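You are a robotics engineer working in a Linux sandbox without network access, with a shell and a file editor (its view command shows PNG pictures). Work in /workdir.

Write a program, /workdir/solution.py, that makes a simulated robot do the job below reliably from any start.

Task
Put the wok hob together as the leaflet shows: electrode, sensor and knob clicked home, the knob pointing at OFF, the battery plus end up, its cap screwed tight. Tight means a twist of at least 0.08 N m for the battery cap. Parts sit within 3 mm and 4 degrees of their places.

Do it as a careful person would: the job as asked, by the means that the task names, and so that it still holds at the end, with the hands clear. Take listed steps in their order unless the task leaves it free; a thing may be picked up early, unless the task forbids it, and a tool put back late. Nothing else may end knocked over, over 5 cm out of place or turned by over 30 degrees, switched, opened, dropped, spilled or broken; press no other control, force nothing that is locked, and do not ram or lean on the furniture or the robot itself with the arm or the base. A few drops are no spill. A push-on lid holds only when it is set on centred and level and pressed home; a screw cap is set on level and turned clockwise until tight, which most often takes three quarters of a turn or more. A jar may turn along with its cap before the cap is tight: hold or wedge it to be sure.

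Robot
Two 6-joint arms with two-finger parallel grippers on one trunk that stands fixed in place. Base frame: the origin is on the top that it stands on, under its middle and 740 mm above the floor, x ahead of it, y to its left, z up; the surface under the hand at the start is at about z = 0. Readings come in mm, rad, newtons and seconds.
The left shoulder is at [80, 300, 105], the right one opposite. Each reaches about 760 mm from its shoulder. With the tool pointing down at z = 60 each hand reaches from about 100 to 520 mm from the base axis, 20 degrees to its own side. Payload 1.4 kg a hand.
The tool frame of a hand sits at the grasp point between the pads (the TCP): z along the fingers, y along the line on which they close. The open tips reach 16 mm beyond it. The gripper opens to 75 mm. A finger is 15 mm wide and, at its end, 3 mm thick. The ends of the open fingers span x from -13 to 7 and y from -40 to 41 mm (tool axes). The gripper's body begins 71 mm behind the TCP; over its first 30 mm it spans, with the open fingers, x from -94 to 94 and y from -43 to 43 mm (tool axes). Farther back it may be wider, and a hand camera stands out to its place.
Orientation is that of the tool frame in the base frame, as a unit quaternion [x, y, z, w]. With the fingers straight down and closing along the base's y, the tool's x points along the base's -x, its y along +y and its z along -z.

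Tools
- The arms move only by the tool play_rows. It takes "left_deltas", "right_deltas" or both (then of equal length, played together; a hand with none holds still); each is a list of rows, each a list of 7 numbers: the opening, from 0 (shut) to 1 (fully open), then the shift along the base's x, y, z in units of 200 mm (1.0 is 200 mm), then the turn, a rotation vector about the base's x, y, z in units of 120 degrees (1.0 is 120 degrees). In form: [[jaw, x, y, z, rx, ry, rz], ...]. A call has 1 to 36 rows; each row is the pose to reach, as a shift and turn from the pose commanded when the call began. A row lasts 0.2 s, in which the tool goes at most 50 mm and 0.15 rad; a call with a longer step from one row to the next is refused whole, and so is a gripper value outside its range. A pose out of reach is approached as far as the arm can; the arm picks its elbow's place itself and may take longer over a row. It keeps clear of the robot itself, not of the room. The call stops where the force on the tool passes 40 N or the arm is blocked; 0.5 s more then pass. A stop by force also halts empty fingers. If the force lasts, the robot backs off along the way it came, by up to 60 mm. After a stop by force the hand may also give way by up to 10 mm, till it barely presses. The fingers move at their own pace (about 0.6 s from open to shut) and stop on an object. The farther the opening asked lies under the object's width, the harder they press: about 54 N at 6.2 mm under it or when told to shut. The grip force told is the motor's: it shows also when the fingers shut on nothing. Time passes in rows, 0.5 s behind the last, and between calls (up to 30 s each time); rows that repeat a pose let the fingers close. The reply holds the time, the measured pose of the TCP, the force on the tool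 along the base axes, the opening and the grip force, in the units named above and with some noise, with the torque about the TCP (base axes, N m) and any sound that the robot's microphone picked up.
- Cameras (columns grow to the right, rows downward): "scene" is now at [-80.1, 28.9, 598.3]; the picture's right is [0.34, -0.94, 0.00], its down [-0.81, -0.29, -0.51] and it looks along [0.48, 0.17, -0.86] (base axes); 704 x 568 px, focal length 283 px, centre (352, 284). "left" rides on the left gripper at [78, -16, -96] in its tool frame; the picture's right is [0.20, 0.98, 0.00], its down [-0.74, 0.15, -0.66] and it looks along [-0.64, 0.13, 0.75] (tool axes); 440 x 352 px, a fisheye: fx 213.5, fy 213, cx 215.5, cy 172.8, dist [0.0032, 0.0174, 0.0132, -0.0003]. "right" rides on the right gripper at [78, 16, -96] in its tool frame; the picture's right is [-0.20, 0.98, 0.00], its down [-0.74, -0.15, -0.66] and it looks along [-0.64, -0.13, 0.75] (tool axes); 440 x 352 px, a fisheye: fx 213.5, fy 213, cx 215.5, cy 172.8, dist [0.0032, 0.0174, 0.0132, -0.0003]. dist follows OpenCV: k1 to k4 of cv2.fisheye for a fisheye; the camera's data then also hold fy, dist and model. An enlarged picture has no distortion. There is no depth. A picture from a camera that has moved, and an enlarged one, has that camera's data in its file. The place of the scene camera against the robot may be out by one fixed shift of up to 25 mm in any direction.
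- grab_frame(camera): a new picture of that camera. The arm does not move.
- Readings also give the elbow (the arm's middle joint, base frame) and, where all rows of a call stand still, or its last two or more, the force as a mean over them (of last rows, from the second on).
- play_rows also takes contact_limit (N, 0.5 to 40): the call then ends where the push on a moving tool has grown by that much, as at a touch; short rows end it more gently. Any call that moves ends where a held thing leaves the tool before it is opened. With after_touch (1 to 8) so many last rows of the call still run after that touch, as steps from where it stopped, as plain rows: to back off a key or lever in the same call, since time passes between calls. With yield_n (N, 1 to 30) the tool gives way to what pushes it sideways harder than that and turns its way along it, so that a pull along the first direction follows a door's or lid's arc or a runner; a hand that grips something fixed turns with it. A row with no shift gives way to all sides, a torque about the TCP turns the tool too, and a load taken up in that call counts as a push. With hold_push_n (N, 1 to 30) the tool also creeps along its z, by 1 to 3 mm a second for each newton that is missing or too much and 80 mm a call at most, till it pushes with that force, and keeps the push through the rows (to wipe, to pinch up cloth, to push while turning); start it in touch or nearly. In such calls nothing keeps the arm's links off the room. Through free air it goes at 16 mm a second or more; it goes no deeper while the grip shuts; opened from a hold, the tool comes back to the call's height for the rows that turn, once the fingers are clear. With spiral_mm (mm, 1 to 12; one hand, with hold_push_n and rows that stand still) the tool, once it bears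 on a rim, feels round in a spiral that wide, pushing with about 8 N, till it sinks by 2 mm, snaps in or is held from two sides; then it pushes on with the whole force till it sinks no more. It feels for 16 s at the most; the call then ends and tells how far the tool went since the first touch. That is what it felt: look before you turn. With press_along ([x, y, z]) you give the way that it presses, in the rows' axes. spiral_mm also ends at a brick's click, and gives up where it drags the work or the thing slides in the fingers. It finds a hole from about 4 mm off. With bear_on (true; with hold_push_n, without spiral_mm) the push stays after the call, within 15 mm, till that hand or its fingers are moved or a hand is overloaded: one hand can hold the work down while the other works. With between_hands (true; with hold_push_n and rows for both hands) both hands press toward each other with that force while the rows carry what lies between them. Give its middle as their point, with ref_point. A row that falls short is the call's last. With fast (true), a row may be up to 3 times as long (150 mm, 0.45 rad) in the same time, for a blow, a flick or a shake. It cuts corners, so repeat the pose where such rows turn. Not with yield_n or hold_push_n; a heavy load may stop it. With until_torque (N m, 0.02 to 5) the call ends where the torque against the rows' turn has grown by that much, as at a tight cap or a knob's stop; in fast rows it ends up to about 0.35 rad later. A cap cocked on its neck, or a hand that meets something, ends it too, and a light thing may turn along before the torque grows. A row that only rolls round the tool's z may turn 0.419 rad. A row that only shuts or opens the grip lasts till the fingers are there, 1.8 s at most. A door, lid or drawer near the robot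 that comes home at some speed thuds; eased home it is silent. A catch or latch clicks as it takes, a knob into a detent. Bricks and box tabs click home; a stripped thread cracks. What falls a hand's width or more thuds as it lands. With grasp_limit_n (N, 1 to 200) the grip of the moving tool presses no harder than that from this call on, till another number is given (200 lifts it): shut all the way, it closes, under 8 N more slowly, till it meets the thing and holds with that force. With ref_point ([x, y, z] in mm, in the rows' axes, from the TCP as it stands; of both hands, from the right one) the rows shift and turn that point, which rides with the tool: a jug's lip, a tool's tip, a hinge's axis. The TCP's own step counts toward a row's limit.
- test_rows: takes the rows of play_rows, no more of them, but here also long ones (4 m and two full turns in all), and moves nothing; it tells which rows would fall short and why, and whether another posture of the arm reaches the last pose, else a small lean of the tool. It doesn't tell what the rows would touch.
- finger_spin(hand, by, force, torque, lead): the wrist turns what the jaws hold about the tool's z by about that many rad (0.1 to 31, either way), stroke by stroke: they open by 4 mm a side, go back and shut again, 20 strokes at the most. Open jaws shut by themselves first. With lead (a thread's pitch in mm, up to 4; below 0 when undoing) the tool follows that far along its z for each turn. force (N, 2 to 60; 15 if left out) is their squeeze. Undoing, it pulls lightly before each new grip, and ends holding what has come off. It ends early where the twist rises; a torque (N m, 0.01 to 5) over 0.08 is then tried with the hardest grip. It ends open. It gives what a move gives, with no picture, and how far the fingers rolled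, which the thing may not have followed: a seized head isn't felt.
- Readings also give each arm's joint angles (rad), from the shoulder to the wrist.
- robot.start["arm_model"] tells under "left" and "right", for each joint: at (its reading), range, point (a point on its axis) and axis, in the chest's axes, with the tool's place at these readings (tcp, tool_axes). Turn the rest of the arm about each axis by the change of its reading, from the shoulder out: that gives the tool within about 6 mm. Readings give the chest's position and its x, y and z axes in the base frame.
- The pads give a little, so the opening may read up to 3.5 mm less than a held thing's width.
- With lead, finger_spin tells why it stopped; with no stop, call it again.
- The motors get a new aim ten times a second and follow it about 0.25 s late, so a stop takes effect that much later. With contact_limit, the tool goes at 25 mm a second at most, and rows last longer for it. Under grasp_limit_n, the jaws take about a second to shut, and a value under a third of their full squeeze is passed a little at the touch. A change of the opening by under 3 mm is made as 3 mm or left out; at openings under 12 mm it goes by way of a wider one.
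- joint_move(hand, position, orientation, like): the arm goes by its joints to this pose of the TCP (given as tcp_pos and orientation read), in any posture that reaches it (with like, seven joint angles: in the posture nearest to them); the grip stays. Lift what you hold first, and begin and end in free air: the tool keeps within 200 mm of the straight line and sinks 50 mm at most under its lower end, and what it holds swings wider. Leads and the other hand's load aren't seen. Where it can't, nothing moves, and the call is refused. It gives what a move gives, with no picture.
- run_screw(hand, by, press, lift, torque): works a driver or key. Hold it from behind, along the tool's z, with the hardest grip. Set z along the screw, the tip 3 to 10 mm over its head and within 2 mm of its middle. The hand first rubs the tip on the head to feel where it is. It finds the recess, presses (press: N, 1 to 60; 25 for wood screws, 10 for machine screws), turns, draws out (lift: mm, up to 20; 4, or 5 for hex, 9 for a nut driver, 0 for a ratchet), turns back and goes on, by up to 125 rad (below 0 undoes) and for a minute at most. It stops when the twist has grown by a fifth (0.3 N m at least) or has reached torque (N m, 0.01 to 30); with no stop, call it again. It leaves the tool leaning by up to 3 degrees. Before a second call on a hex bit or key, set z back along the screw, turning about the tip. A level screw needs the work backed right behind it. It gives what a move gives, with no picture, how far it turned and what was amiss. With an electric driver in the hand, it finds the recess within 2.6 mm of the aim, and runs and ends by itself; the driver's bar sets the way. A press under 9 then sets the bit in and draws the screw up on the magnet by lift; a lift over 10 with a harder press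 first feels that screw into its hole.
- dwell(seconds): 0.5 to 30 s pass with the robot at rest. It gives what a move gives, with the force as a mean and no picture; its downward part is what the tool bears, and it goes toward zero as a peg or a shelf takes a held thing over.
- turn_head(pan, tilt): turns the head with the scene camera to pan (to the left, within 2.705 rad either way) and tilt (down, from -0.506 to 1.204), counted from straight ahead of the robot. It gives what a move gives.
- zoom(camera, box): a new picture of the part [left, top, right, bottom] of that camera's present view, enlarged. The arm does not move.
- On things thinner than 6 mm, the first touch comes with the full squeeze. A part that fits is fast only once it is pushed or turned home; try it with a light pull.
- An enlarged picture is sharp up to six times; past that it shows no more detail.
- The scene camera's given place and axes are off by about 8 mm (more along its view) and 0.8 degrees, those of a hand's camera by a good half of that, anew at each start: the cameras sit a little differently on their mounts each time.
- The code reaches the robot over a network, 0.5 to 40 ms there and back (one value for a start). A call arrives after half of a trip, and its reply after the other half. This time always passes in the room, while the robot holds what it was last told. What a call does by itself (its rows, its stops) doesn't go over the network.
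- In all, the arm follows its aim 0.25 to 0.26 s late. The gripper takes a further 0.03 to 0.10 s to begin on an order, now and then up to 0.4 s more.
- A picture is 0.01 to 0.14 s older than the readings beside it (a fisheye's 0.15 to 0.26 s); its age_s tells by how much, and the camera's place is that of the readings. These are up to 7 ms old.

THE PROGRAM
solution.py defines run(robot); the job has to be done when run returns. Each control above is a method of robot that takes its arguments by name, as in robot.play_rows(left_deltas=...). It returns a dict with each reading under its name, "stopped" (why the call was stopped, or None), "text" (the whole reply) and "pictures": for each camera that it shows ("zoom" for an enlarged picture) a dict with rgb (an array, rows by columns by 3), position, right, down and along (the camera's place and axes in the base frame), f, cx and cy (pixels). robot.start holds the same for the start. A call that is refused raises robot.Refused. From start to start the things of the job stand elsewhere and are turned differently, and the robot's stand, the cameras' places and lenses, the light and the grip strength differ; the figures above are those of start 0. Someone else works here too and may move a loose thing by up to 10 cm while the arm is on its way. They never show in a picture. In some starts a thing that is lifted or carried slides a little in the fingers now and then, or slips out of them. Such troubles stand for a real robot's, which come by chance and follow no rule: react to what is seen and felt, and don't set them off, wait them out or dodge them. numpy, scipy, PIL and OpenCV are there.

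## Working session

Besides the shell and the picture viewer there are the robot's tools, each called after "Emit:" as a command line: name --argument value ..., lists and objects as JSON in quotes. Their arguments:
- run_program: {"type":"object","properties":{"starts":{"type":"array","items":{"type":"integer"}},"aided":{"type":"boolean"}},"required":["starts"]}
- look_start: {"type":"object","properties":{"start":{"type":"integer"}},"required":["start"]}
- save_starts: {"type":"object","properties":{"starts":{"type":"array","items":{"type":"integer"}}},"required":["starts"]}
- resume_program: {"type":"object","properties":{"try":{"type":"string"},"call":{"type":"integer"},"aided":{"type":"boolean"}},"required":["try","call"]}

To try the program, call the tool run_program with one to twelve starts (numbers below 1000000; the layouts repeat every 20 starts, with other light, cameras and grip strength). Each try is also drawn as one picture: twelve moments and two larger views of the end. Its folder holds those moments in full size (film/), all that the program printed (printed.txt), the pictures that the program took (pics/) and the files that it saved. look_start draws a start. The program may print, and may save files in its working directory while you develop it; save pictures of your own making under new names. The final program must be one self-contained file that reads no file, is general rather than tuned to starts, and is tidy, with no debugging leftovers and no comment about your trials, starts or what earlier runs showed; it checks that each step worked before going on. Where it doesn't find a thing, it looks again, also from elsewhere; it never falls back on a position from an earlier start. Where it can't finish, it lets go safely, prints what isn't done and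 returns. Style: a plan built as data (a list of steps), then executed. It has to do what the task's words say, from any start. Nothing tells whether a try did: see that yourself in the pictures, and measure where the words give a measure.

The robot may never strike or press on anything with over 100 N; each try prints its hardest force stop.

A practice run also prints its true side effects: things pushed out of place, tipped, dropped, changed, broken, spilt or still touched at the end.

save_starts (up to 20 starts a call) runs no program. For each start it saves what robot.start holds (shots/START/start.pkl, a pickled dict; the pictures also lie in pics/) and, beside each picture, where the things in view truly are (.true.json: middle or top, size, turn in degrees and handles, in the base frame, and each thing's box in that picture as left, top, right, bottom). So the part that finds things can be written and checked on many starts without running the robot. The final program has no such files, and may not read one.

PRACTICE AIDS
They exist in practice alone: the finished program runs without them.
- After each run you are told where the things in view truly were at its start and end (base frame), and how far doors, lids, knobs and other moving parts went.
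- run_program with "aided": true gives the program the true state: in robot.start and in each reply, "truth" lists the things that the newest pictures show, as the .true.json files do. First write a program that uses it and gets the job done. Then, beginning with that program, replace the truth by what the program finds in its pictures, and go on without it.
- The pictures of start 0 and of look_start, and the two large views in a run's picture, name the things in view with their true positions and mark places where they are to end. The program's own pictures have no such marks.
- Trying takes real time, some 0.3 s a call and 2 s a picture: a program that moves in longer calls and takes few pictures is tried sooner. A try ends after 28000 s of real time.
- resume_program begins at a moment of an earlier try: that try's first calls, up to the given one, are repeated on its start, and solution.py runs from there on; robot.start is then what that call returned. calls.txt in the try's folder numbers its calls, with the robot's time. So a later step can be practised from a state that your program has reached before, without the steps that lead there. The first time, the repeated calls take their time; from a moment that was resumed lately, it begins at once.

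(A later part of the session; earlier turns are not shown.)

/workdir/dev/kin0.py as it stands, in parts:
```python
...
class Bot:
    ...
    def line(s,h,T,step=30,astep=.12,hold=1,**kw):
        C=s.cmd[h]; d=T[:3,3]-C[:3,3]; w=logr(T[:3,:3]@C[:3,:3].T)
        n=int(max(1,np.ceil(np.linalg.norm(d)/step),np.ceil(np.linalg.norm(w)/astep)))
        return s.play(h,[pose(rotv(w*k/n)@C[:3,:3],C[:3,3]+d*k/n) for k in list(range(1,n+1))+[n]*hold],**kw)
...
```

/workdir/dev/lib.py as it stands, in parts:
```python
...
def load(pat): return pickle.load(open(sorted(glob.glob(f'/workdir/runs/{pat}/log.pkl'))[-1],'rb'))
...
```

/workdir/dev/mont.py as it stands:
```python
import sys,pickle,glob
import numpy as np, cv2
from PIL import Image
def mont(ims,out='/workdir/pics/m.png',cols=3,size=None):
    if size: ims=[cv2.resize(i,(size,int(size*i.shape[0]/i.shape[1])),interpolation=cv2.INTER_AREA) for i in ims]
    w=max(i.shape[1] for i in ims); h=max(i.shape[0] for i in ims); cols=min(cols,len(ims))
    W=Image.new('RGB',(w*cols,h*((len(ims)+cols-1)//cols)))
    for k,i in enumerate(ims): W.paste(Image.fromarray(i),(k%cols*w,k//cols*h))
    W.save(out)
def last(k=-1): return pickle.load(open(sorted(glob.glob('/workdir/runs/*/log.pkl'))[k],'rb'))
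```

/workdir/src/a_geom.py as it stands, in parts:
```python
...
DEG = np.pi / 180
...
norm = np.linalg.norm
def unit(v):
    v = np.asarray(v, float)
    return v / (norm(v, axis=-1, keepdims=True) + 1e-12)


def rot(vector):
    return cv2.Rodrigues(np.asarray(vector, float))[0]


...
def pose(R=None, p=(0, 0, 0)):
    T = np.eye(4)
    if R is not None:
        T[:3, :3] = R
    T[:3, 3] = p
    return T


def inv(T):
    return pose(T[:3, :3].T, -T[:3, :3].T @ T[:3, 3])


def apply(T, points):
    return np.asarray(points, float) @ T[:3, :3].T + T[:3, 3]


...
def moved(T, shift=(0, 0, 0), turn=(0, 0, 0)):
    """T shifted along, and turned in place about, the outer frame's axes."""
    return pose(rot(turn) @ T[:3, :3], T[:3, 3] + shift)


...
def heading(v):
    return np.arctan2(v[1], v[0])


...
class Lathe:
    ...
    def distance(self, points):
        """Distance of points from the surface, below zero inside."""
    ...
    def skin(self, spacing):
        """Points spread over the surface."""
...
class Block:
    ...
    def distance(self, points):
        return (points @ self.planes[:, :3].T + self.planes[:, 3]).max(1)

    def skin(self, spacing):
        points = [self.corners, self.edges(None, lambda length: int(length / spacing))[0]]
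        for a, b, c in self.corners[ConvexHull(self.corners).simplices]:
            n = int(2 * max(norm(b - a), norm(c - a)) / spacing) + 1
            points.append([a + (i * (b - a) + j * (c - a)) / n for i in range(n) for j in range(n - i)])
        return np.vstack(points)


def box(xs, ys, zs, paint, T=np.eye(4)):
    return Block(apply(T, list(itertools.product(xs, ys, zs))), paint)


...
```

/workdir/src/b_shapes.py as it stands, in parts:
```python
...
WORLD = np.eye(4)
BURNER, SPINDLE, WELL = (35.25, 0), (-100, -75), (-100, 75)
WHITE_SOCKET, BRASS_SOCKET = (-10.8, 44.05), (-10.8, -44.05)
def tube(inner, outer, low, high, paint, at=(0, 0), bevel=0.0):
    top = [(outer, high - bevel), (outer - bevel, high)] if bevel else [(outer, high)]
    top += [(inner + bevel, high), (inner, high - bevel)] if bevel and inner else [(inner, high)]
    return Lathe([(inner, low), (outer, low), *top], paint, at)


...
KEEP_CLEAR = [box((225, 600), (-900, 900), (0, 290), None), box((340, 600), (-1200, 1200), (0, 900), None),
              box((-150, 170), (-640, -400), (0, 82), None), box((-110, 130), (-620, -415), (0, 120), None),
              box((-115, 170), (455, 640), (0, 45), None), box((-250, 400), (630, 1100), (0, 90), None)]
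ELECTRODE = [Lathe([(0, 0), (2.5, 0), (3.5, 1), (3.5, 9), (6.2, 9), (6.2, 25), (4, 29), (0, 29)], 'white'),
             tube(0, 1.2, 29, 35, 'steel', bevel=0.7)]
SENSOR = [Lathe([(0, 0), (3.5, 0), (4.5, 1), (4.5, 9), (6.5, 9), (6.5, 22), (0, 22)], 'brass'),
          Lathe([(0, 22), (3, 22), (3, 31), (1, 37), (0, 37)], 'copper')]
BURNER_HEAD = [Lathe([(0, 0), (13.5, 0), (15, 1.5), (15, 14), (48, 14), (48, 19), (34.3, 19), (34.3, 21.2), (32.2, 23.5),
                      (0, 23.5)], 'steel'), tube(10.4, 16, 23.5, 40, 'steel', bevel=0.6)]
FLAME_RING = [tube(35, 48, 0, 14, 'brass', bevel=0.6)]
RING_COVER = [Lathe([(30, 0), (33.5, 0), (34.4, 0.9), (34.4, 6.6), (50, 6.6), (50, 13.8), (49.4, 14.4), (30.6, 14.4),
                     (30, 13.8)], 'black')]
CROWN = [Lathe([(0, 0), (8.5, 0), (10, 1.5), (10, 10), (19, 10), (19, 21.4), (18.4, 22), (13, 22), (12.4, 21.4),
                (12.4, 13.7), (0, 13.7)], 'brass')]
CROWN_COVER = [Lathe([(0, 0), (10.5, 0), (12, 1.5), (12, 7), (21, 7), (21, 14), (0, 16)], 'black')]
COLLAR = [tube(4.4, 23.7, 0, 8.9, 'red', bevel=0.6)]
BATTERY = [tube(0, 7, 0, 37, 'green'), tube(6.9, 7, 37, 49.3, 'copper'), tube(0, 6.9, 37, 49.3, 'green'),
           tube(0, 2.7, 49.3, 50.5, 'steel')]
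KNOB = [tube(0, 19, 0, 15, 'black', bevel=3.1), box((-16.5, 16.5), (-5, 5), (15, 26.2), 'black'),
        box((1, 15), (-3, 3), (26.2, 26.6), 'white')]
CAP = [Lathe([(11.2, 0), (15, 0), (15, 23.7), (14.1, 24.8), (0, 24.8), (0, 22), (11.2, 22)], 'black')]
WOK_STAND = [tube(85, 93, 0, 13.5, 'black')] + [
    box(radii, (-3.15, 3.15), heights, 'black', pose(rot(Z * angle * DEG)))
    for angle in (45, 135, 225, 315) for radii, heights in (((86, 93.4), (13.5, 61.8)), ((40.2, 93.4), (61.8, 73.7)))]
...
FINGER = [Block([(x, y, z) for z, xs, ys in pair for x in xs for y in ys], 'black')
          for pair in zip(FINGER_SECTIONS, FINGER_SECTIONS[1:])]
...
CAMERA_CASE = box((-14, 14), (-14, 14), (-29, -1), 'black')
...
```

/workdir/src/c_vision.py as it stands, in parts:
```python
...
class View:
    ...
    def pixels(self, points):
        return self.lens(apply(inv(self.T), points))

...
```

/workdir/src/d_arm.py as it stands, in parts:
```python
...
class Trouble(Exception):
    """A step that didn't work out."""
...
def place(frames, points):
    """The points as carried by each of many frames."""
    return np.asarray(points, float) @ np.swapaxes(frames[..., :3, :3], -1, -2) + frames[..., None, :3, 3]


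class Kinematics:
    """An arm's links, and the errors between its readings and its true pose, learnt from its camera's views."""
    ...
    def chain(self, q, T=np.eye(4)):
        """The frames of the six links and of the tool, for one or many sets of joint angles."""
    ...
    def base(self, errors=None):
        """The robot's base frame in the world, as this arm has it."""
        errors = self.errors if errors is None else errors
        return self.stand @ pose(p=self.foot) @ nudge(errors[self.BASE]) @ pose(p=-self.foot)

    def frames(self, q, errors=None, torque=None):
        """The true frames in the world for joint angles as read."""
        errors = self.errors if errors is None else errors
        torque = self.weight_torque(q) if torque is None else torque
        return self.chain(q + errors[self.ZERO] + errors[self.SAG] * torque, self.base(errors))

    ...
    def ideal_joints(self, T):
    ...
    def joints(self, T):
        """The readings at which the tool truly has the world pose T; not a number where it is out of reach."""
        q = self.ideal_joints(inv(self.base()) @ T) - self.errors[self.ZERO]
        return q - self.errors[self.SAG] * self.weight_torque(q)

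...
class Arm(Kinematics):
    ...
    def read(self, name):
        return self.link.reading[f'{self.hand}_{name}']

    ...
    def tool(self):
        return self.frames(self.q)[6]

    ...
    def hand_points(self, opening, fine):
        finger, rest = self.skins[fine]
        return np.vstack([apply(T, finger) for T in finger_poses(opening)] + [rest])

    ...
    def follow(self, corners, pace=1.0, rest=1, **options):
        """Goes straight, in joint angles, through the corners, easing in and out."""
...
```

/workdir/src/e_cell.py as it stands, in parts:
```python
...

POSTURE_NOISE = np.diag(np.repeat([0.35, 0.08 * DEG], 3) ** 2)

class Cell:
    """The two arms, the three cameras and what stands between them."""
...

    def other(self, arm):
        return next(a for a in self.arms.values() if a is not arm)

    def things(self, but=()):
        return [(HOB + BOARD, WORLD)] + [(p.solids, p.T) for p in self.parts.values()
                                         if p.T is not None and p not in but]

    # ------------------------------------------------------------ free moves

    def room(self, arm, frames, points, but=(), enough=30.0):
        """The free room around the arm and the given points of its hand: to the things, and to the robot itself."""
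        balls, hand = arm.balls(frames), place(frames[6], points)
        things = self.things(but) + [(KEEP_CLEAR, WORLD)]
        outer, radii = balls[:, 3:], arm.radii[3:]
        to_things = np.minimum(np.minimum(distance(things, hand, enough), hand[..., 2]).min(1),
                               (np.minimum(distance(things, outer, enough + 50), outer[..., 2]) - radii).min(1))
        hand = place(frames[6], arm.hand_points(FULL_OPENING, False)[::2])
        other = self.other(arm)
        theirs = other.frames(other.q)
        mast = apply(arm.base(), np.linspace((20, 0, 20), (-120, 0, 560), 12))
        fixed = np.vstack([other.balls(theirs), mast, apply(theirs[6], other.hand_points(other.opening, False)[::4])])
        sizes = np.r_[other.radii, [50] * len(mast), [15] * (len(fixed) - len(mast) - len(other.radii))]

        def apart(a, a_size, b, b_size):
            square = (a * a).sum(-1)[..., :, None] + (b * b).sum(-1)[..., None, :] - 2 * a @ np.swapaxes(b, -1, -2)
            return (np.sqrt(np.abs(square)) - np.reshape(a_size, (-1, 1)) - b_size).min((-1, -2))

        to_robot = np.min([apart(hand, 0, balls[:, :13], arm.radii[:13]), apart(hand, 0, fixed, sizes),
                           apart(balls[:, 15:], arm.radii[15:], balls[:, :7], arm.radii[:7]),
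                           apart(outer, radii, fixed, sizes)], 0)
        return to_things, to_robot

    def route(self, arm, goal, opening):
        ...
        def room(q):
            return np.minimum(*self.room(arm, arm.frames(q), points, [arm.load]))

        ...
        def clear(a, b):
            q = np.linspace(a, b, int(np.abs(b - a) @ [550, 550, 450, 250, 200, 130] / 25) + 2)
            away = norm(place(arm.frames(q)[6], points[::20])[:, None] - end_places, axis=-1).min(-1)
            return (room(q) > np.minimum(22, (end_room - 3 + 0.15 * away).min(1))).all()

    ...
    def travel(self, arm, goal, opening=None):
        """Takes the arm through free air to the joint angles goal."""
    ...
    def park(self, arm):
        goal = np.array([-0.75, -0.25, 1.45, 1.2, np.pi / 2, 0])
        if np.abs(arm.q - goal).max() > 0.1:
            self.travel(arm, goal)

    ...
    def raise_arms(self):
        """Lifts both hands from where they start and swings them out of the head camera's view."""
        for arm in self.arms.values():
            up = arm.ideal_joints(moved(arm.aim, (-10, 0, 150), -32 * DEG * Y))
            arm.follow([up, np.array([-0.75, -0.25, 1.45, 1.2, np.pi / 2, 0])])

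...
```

View /workdir/pics/m.png

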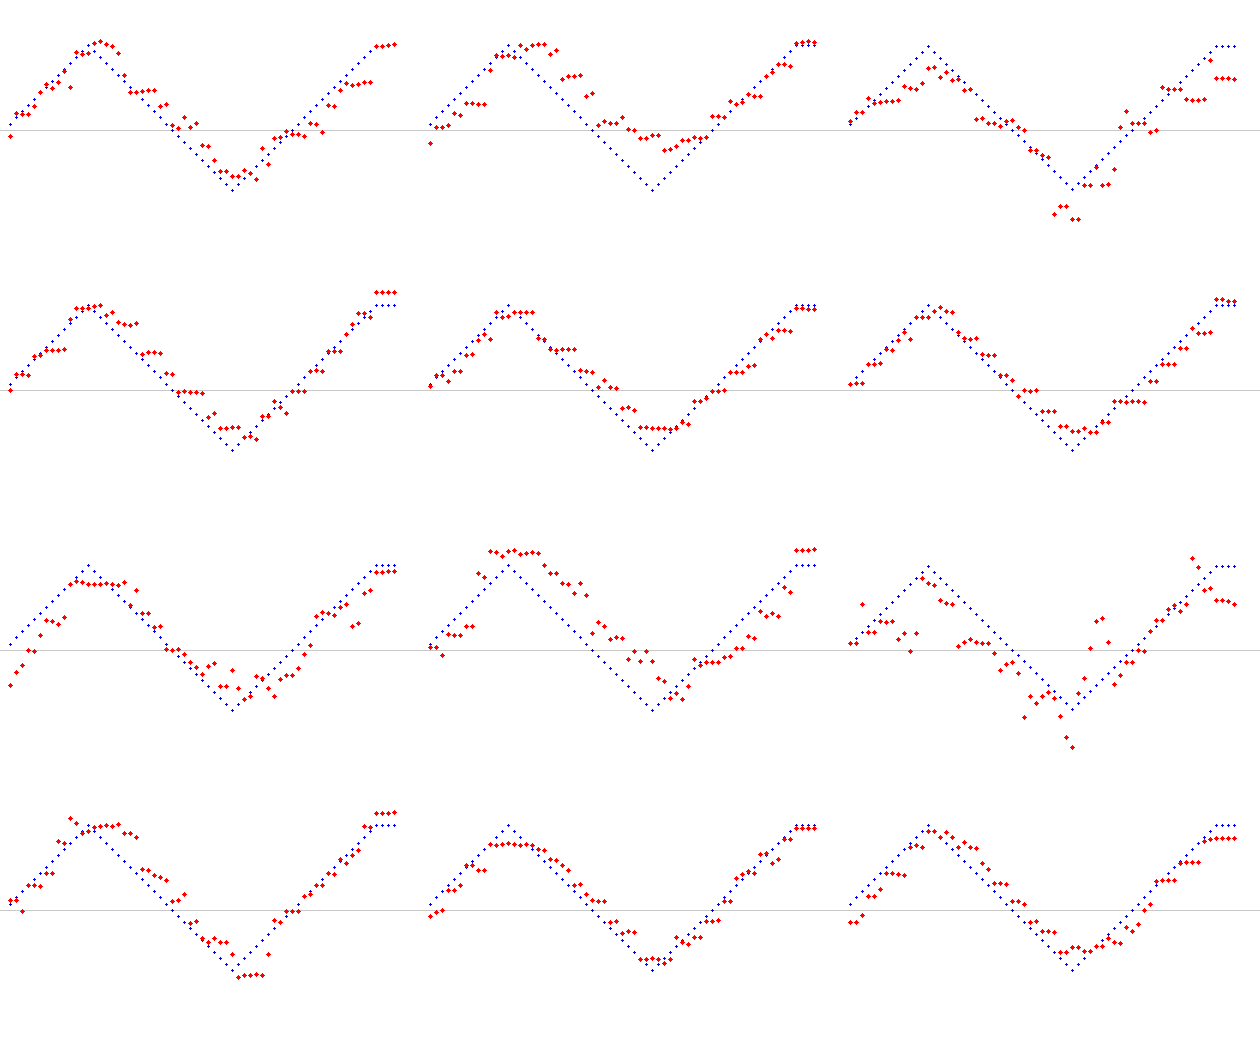

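```bash
cd /workdir/dev; cat > t5.py <<'E'
from lib import *
ims=[]
for r in ('0','3'):
    L=load('008_start'+r); k=Kinematics('right',L['start'])
    q0=k.ideal_joints(pose(rot(Z*40*DEG)@rot(Y*150*DEG),(330,-60,190)))
    h=np.load(f'../runs/008_start{r}/h.npy'); A=k.chain(q0+h[:,:6])[6][:,:3,3]-(330,-60,190); B=k.chain(q0+h[:,6:12])[6][:,:3,3]-(330,-60,190)
    t=np.array([c['r']['time'] for c in L['calls']]); print(np.diff(t).round(2)); print((B-A).mean(0),(B-A).std(0))
    for j in range(6):
        im=np.full((260,420,3),255,np.uint8); s=8
        cv2.line(im,(0,130),(420,130),(200,200,200))
        for i in range(len(h)):
            if j<3: cv2.circle(im,(10+6*i,int(130-A[i,j]*s)),1,(0,0,255),-1); cv2.circle(im,(10+6*i,int(130-B[i,j]*s)),2,(255,0,0),-1)
            else: cv2.circle(im,(10+6*i,int(130-h[i,9+j]*s)),2,(0,120,0),-1)
        ims.append(im)
mont(ims)
print(L['calls'][20]['r']['text'])
E
python3 t5.py
```

```text
[3.3 4.1 0.7 0.7 0.7 0.7 0.7 0.7 0.7 0.7 0.7 0.7 0.7 0.7 0.7 0.8 0.6 0.8 0.7 0.7 0.7 0.7 0.7 0.7 0.7 0.7 0.7 0.7 0.7 0.7 0.7 0.7 0.7 0.7 0.7 0.8 0.7 0.7 0.7 0.7 0.9 0.9 0.9 0.9 0.9 0.9 0.9 0.9 0.9
 0.9 0.9 0.9 0.9 0.9 0.9 0.9 0.9 1.  0.9 0.9 0.9 0.9 0.9 0.9 1.5 1.5 1.5 1.1 1.1 1.7 0.9 1.7 1.1 1.3 1.7 0.9 1.8 0.9 1.1 1.7 1.1 1.7]
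[ 0.11  0.09 -0.05] [0.76 0.45 1.61]
[3.3 4.1 0.8 0.7 0.8 0.7 0.7 0.8 0.7 0.7 0.8 0.7 0.8 0.7 0.7 0.8 0.7 0.7 0.8 0.7 0.9 0.8 0.7 0.8 0.8 0.7 0.8 0.7 0.7 0.8 0.7 0.8 0.7 0.7 1.  0.7 0.7 0.8 0.7 0.8 1.  1.  1.  1.  0.9 1.  0.9 0.9 1.
 0.9 1.  0.9 0.9 1.  0.9 1.  0.9 0.9 1.  0.9 0.9 1.  0.9 0.9 1.6 1.5 1.5 1.2 0.9 1.8 1.1 1.7 1.2 1.1 1.8 1.3 1.7 1.4 1.1 1.7 1.2 1.7]
[ 0.32 -0.13  0.01] [0.66 0.68 1.33]
time: 24.2
left_tcp_pos: [272.7, 498.3, 300.0]
left_orientation: [-0.34, 0.869, 0.132, 0.336]
left_force: [1.0, 0.1, 0.9]
left_ft_torque: [-0.01, 0.0, 0.0]
left_opening: 75.0
left_grasp_force: 0.1
left_joint angles: [-0.75, -0.243, 0.0, 1.436, 1.211, 1.569, -0.003]
left_elbow: [28.0, 269.9, 361.1]
right_tcp_pos: [324.2, -63.5, 180.0]
right_orientation: [-0.324, 0.917, 0.074, 0.222]
right_force: [0.4, -0.4, -0.1]
right_ft_torque: [0.01, 0.02, 0.0]
right_opening: 75.0
right_grasp_force: 0.3
right_joint angles: [0.742, 0.063, 0.0, 1.566, 1.04, 1.609, 0.052]
right_elbow: [87.2, -275.0, 368.9]
right joints allow a turn about the tool's z of: [2.094, -2.094]
chest position: [0.0, 0.1, 104.9]
chest axes: [[1.0, 0.0, 0.0], [0.0, 1.0, 0.0], [0.0, 0.0, 1.0]]
head pan, tilt: [0.337, 1.019]
```

View /workdir/pics/m.png

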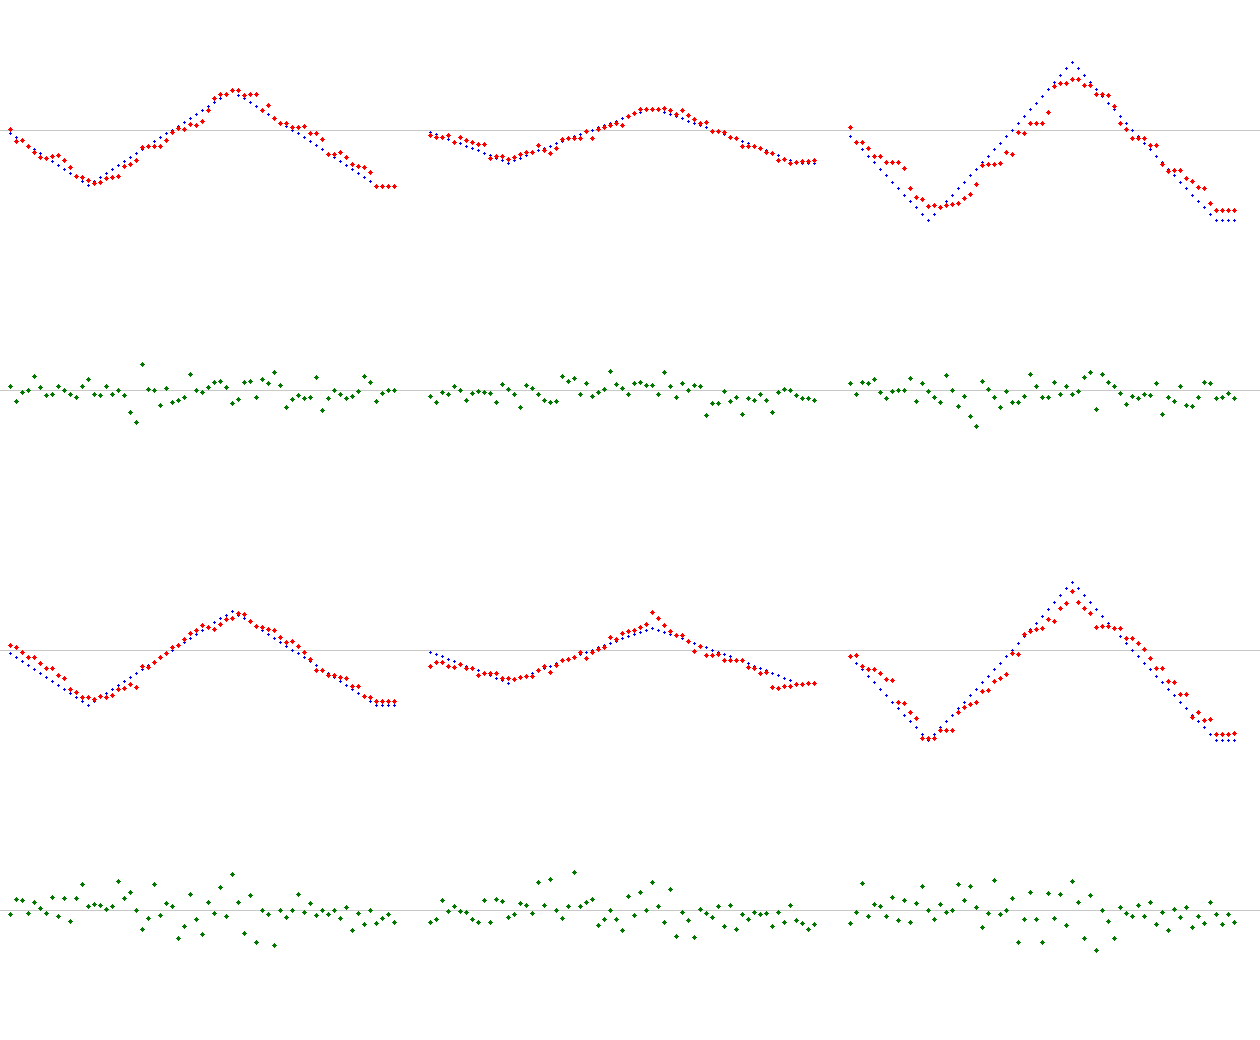

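```bash
cd /workdir/dev; cat > ../src/f_parts.py <<'E'
# ---------------------------------------------------------------- the parts and the ways to hold them

PAD = np.array([-0.5, 0, 10.0])     # the middle of a fingertip's pad in the tool's frame
ANY_PITCH = np.arange(-180, 180, 7.5)
STEEP_PITCH = np.arange(-7.5, 40, 7.5)


@dataclass
class Grip:
    """Where the pads may take a part: on a band of its height, width apart, with their middle at one of the spots."""
    width: float
    band: tuple
    spots: list
    pitches: object = field(default_factory=lambda: ANY_PITCH)
    frames: tuple = (WORLD,)
    spare: float = 12.0
    cost: float = 0.0

    def holds(self):
        """The tool's poses in the part's frame, each with a cost that grows as the line of contact gets shorter."""
        for spot, pitch, back in itertools.product(self.spots, self.pitches, (0, 1.2, 2.4, 3.6)):
            T = pose(rot(Y * (180 - pitch) * DEG), spot) @ pose(p=-PAD - Z * back)
            line = apply(inv(T), [(spot[0], spot[1], z) for z in np.arange(*self.band, 0.25)])
            sides = FINGER[0].planes[(np.abs(FINGER[0].planes[:, 1]) < 0.1) & (FINGER[0].planes[:, 2] > -0.9)]
            contact = 0.25 * np.clip(-(line @ sides[:, :3].T + sides[:, 3]).max(1) / 3, 0, 1).sum()
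            if contact > 2.5:
                for frame in self.frames:
                    yield frame @ T, self, self.cost + 8 / contact


def turns(count, first=0.0):
    return [pose(rot(Z * (first + 2 * np.pi * i / count))) for i in range(count)]


def by_ends(length):
    """The grip of a lying pin by its two ends, good for pulling it out of a tight spot."""
    return Grip(length, (-3, 3), [(0, 0, 0)], np.arange(-30, 31, 15), (pose(rot(X * 90 * DEG), Z * length / 2),
                                                                     pose(rot(X * -90 * DEG), Z * length / 2)), cost=1.5)


@dataclass(eq=False)
class Part:
    name: str
    solids: list
    grips: list
    rests: tuple = (0, 90, 180)     # the tilts, in degrees, at which it may be put down
    symmetry: int = 24              # in how many turns about its axis it looks alike; 24 stands for round
    T: object = None
    in_hand: object = None
    seated: bool = False

    def __post_init__(self):
        corners = np.vstack([s.skin(4) for s in self.solids])
        self.height, self.radius = corners[:, 2].max(), norm(corners[:, :2], axis=1).max()
        self.middle, self.reach = Z * self.height / 2, np.hypot(self.radius, self.height / 2)
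        self.points = skin(self.solids, max(4, self.reach / 6))
        self.hull = corners[ConvexHull(corners).vertices]
        self.spins = np.array(turns(self.symmetry))
        poses, self.hold_grips, costs = zip(*(hold for grip in self.grips for hold in grip.holds()))
        self.holds, self.hold_costs = np.array(poses), np.array(costs)

    @property
    def round(self):
        return self.symmetry == 24

    @property
    def centre(self):
        return apply(self.T, self.middle)

    def resting(self, spot, tilt, yaw):
        """Its pose when it rests with its middle over the spot."""
        T = pose(rot(Z * yaw) @ rot(Y * tilt), spot) @ pose(p=-self.middle)
        return moved(T, Z * (spot[2] - apply(T, self.hull)[:, 2].min()))

    def tidy(self, T):
        """The same pose, with a round part's meaningless turn set so that its y axis lies level."""
        if not self.round:
            return T
        return pose(rot(Z * heading(T[:3, 2])) @ rot(Y * np.arccos(np.clip(T[2, 2], -1, 1))), T[:3, 3])


def make_parts():
    def wall(radius, height):
        return [(0, radius, height), (0, -radius, height)]

    return [Part('electrode', ELECTRODE, [Grip(12.4, (9, 25), [(0, 0, 17.5), (0, 0, 19)]), by_ends(35)], (90,)),
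            Part('sensor', SENSOR, [Grip(13, (9, 22), [(0, 0, 16.5), (0, 0, 18)]), by_ends(37)], (90,)),
            Part('burner head', BURNER_HEAD, [Grip(32, (24, 39.5), [(0, 0, 33)], np.arange(-45, 61, 7.5))], (0,)),
            Part('flame ring', FLAME_RING, [Grip(13.8, (0, 13.5), wall(41.2, 11.5), STEEP_PITCH, spare=9)], (0,)),
            Part('ring cover', RING_COVER, [Grip(20.8, (6.6, 13.8), wall(39.6, 11), STEEP_PITCH, spare=9)], (0,)),
            Part('crown', CROWN, [Grip(38, (10, 21.4), [(0, 0, 15.5)])]),
            Part('crown cover', CROWN_COVER, [Grip(42, (7, 14), [(0, 0, 10.5)])]),
            Part('collar', COLLAR, [Grip(47.4, (0.5, 8.3), [(0, 0, 7), (0, 0, 2)])]),
            Part('battery', BATTERY, [Grip(14, (0, 49), [(0, 0, 45), (0, 0, 48)]), by_ends(50.5)], (0, 90)),
            Part('knob', KNOB, [Grip(38, (0, 12), [(0, 0, 8)], frames=turns(24))], symmetry=1),
            Part('battery cap', CAP, [Grip(30, (0, 23.5), [(0, 0, 14)])]),
            Part('wok stand', WOK_STAND, [Grip(6.3, (62, 73.5), [(50, 0, 64), (-50, 0, 64)], np.arange(-15, 61, 7.5),
                                               turns(1, 45 * DEG), 14)], (0,), 4)]


E
cat > ../src/h_plan.py <<'E'
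# ---------------------------------------------------------------- choosing arm, hold and stopovers

LIFT = 30.0         # how far over a thing the hand arrives and leaves
STOPOVER_COST = 6.0


@dataclass
class Carry:
    """One arm takes a part with one hold and brings it from the pose source to the pose target."""
    arm: Arm
    hold: np.ndarray
    grip: Grip
    source: np.ndarray
    target: np.ndarray
    final: bool


def way_out(tool):
    """The direction nearest to upward in which open fingers leave what lies between them."""
    return unit(Z - tool[..., 2:3, 1] * tool[..., :3, 1])


class Stop:
    """A pose of a part, with what it costs an arm to take it or leave it there with each of its holds."""

    def __init__(self, cell, part, T, rise=LIFT, effort=0.0):
        self.cell, self.part, self.T, self.rise = cell, part, T, rise
        self.arms = list(cell.arms.values())
        self.tools = T @ part.spins @ part.holds[:, None]
        self.table = np.full((2,) + self.tools.shape[:2], np.inf)
        self.checked = np.zeros(self.table.shape, bool)
        for arm, table in zip(self.arms, self.table):
            bulges = [(-94, 45, -66), (-94, -45, -66), (-90, 0, -53), *apply(arm.told_mount, CAMERA_CASE.corners)]
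            heights = place(self.tools, bulges + [(5, 0, 15.7), (-6.5, 0, 15.7)])[..., 2]
            fit = (heights[..., :-2].min(-1) > 4) & (heights[..., -2:].min(-1) > 0.5) & (self.tools[..., 2, 2] < 0.1)
            tools = self.tools[fit]
            q = arm.joints(tools)
            slack = np.minimum(arm.slack(q), arm.slack(arm.joints(self.raised(tools, rise))) + 0.04)
            lever = norm((tools[:, :3, 3] - arm.frames(q)[3][:, :3, 3])[:, :2], axis=1)
            cost = 0.1 / np.maximum(slack, 0.01) + 0.15 * q[:, 5] ** 2 + (0.2 + effort) * (lever / 100) ** 2
            table[fit] = np.where(slack > 0.06, cost, np.inf)

    @staticmethod
    def raised(tools, by):
        tools = tools.copy()
        tools[..., :3, 3] += by * way_out(tools)
        return tools

    @property
    def costs(self):
        return self.table.min(2)

    def confirm(self, hand, hold, onward):
        """Tells whether the hold's best entry has been checked for collisions; if not, checks the most promising ones."""
        if self.checked[hand, hold, self.table[hand, hold].argmin()]:
            return True
        arm, table = self.arms[hand], self.table[hand]
        grip = self.part.hold_grips[hold]
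        alike = np.array([g is grip for g in self.part.hold_grips])[:, None]
        promise = np.where(alike & ~self.checked[hand], table + onward[hand][:, None], np.inf)
        promise[hold, table[hold].argmin()] = 0
        entries = np.unravel_index(np.argsort(promise, None)[:min(40, np.isfinite(promise).sum())], table.shape)
        self.checked[hand][entries] = True
        table[entries] += self.crowding(arm, self.tools[entries], grip)
        return False

    def crowding(self, arm, tools, grip):
        """A cost for how near the hand comes to other things at these poses and on its way out."""
        cell, part = self.cell, self.part
        points = arm.hand_points(grip.width + grip.spare, True)
        tips = points[:, 2] > -15
        things = cell.things([part]) + [(part.solids, self.T), (KEEP_CLEAR, WORLD)]
        cost = np.zeros(len(tools))
        for rise in (0, 6, 14, self.rise):
            left = np.flatnonzero(np.isfinite(cost))
            if not len(left):
                break
            at = self.raised(tools[left], rise)
            ends = place(at, points[tips])
            rooms = [(np.minimum(distance(things, ends, 5), ends[..., 2]).min(1), 0.6, 2.5)]
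            if rise in (0, self.rise):
                hand, body = cell.room(arm, arm.frames(arm.joints(at)), points[~tips], things, other=PARKED)
                rooms += [(hand, 4, 12), (body, 16, 35)]
            cost[left] = np.maximum(cost[left], sum(
                np.where(room > least, 1.5 * np.clip((ample - room) / (ample - least), 0, 1) ** 2, np.inf)
                for room, least, ample in rooms))
        return cost


def free_spots(cell, part):
    """Places to put a part down for a while, with room all round: on the table, the board and the hob's case."""
    spots = [(x, y, 0) for x in (-200, -235) for y in range(-400, 401, 25)]
    spots += [(x, y, 12) for x in range(-125, 51, 25) for y in range(-350, 351, 25)] + [(-105, 0, 72)]
    spots = np.array(spots, float)
    ring = np.array([T[:3, 0] for T in turns(12)]) * (part.reach + 8)
    things = cell.things([part]) + [(KEEP_CLEAR, WORLD)] + cell.feet()
    under = spots[:, None] + ring - Z
    borne = (np.minimum(distance(things[:1], under, 5), under[..., 2]) < 0).all(1)
    room = np.zeros(len(spots))
    free = borne
    for extra in range(-int(part.reach), 50, 6):
        around = spots[:, None] + np.array([T[:3, 0] for T in turns(36)]) * (part.reach + extra)
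        free = free & (np.minimum(distance(things, around + 7 * Z, 6), distance(things, around + 18 * Z, 6)) > 4).all(1)
        room[free] = extra
    kept = []
    for i in np.argsort(np.abs(spots[:, 1] - cell.middle_line) / 100 - room):
        if room[i] > 8 and all(norm(spots[i] - other) > 110 for other in kept):
            kept.append(spots[i])
    return kept


def cheapest_carry(part, stops):
    """The first carry of the cheapest way from stops[0] to stops[1], by way of any of the others, and its cost."""
    while True:
        costs = np.array([stop.costs for stop in stops])
        # onward[k]: the cost of finishing from each hold with at most k stopovers; hence[k]: the same from each stop.
        onward, hence = [costs[1] + part.hold_costs], []
        for _ in range(3 if len(stops) > 2 else 0):
            hence.append((costs + onward[-1]).min((1, 2)) + np.r_[np.inf, np.inf, [STOPOVER_COST] * (len(stops) - 2)])
            onward.append(np.minimum(onward[0], (costs + hence[-1][:, None, None]).min(0) + part.hold_costs))
        total = (costs[0] + onward[-1]).min()
        if not np.isfinite(total):
            return None, total
        here, legs, sure = 0, [], True
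        for k in reversed(range(len(onward))):
            hand, hold = np.unravel_index((costs[here] + onward[k]).argmin(), onward[k].shape)
            there = 1 if onward[0][hand, hold] <= onward[k][hand, hold] else (costs[:, hand, hold] + hence[k - 1]).argmin()
            sure &= stops[here].confirm(hand, hold, onward[k]) & stops[there].confirm(hand, hold, costs[here] + part.hold_costs)
            legs.append((hand, hold, there))
            here = there
            if there == 1:
                break
        if sure:
            hand, hold, there = legs[0]
            source, target = (s.T @ part.spins[s.table[hand, hold].argmin()] for s in (stops[0], stops[there]))
            note(part.name, 'cost', total, [('LR'[a], round(np.arctan2(-part.holds[h][2, 0], -part.holds[h][2, 2]) / DEG), part.hold_grips[h].width, round(float(part.hold_costs[h]), 1), stops[t].T[:3, 3].round().tolist() if t > 1 else '') for a, h, t in legs])  # dev
            return Carry(stops[0].arms[hand], part.holds[hold], part.hold_grips[hold], source, target, there == 1), total


def plan_carry(cell, part, seat, rise, effort):
    """The next carry that brings a part toward its seat."""
    stops = [Stop(cell, part, part.T), Stop(cell, part, seat, rise, effort)]
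    carry, cost = cheapest_carry(part, stops)
    if cost > STOPOVER_COST + 6:
        for spot, tilt in itertools.product(free_spots(cell, part), part.rests):
            if tilt == part.rests[0] or part.T[2, 2] < np.cos((tilt - 40) * DEG):
                count = 8 if tilt == 90 else max(1, 12 // part.symmetry)
                stops += [Stop(cell, part, part.resting(spot, tilt * DEG, 2 * np.pi * i / (8 if tilt == 90 else 12)))
                          for i in range(count)]
        carry, cost = cheapest_carry(part, stops)
    if carry is None:
        raise Trouble(f'no hold brings the {part.name} to its seat')
    return carry


E
python3 - <<'E'
s=open('/workdir/src/e_cell.py').read()
s=s.replace('''    def room(self, arm, frames, points, but=(), enough=30.0):''','''    def room(self, arm, frames, points, things=None, enough=30.0, other=None):''')
s=s.replace('''        things = self.things(but) + [(KEEP_CLEAR, WORLD)]
''','''        things = things or self.things([arm.load]) + [(KEEP_CLEAR, WORLD)]
''')
s=s.replace('''        other = self.other(arm)
        theirs = other.frames(other.q)
''','''        other, posture = self.other(arm), other
        theirs = other.frames(other.q if posture is None else posture)
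''')
s=s.replace("points, [arm.load]))","points))")
s=s.replace('''POSTURE_NOISE =''','''PARKED = np.array([-0.75, -0.25, 1.45, 1.2, np.pi / 2, 0])
POSTURE_NOISE =''',1)
s=s.replace('''        goal = np.array([-0.75, -0.25, 1.45, 1.2, np.pi / 2, 0])
        if np.abs(arm.q - goal).max() > 0.1:
            self.travel(arm, goal)''','''        if np.abs(arm.q - PARKED).max() > 0.1:
            self.travel(arm, PARKED)''')
s=s.replace("arm.follow([up, np.array([-0.75, -0.25, 1.45, 1.2, np.pi / 2, 0])])","arm.follow([up, PARKED])")
s=s.replace('''    # ------------------------------------------------------------ free moves
''','''    def feet(self):
        """What the robot stands on: the arms' plates and the foot of the head's mast."""
        return [([box((-38, 38), (-102, 102), (0, 20), 'black', pose(p=arm.foot)), tube(0, 62, 0, 20, 'black', (20, 0))],
                 arm.base()) for arm in self.arms.values()]

    @property
    def middle_line(self):
        return self.arms['left'].base()[1, 3]

    # ------------------------------------------------------------ free moves
''')
open('/workdir/src/e_cell.py','w').write(s)
E
cat > off.py <<'E'
from lib import *
import json
NAMES={'spark electrode':'electrode','flame sensor':'sensor','burner head':'burner head','flame ring':'flame ring','ring cover':'ring cover','inner flame crown':'crown','inner flame cover':'crown cover','knob collar':'collar','hob battery':'battery','hob knob':'knob','battery cap':'battery cap','wok stand':'wok stand'}
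class Fake: pass
def cell(k,parts):
    r=Fake(); r.start=pickle.load(open(f'/workdir/shots/{k}/start.pkl','rb')); c=Cell(r)
    tr={t['name']:t for f in glob.glob(f'/workdir/shots/{k}/pics/*.true.json') for t in json.load(open(f))['things']}
    W=np.array([372,tr['flame ring']['centre'][1]+338,0.])
    for a in c.arms.values(): a.stand=pose(p=-W)
    c.parts={p.name:p for p in parts}
    for n,m in NAMES.items():
        t=tr[n]; p=c.parts[m]; yaw=t['yaw']+(90*np.random.randint(4) if t['tilt']>60 and t['foot_top_z'][0]<8 else 0)
        p.T=p.tidy(pose(rot(Z*yaw*DEG)@rot(Y*t['tilt']*DEG),np.array(t['centre'])-W)@pose(p=-p.middle)); p.t=t
        if t['tilt']==90: p.T[2,3]=(12 if t['foot_top_z'][0]>8 else 0)+p.radius
    return c
SEATS={'electrode':((*WHITE_SOCKET,79),9,.5),'sensor':((*BRASS_SOCKET,79),9,.5),'burner head':((*BURNER,78),14,0),'flame ring':((*BURNER,97),21,0),'ring cover':((*BURNER,104),14,0),'crown':((*BURNER,108),10,0),'crown cover':((*BURNER,123),7,0),'collar':((*SPINDLE,72),22,0),'battery':((*WELL,44),39,0),'knob':((*SPINDLE,81),13,.5),'battery cap':((*WELL,72),22,0),'wok stand':((*BURNER,72),67,0)}
if __name__=='__main__':
    import sys
    t=time.time(); parts=make_parts(); print(time.time()-t,[len(p.holds) for p in parts])
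    out=[]
    def note(*a): out.append(a)
    import lib; lib.note=note
    for k in map(int,sys.argv[1:]):
        c=cell(k,parts); print('start',k,-c.middle_line)
        for n,(s,d,e) in SEATS.items():
            t=time.time(); out.clear()
            try: plan_carry(c,c.parts[n],pose(p=s),d+20,e)
            except Trouble as x: print('   !!',x,c.parts[n].centre,c.parts[n].T[:3,2])
            if out: print('  ',n,'%.1f'%out[-1][2],out[-1][3],'%.1fs'%(time.time()-t))
            c.parts[n].T=pose(p=s)
E
python3 off.py 0 15 11
```

```text
0.415419340133667 [424, 424, 60, 48, 56, 192, 192, 356, 407, 4608, 192, 88]
start 0 130.0
   electrode 11.4 [('L', 98, 12.4, 0.8, [-247.0, 363.0, 6.0]), ('L', 68, 12.4, 0.9, '')] 8.4s
   sensor 15.8 [('R', -30, 37, 3.7, [-254.0, -200.0, 6.0]), ('R', 68, 13, 1.2, '')] 12.4s
   burner head 1.4 [('L', 30, 32, 0.8, '')] 0.1s
   flame ring 3.6 [('R', 38, 13.8, 1.9, '')] 0.1s
   ring cover 1.8 [('L', 30, 20.8, 1.1, '')] 0.2s
   crown 1.3 [('L', 23, 38, 0.8, '')] 0.1s
   crown cover 1.6 [('L', 23, 42, 1.2, '')] 0.1s
   collar 2.5 [('L', 7, 47.4, 1.8, '')] 0.6s
   battery 1.7 [('L', 38, 14, 0.9, '')] 0.2s
   knob 2.8 [('L', 0, 38, 1.0, '')] 0.4s
   battery cap 1.1 [('L', 15, 30, 0.6, '')] 0.1s
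   wok stand 1.5 [('L', 30, 6.3, 0.7, '')] 0.1sTraceback (most recent call last):
  File "/workdir/dev/off.py", line 24, in <module>
    c=cell(k,parts); print('start',k,-c.middle_line)
  File "/workdir/dev/off.py", line 12, in cell
    t=tr[n]; p=c.parts[m]; yaw=t['yaw']+(90*np.random.randint(4) if t['tilt']>60 and t['foot_top_z'][0]<8 else 0)
      ~~^^^
KeyError: 'hob battery'
```

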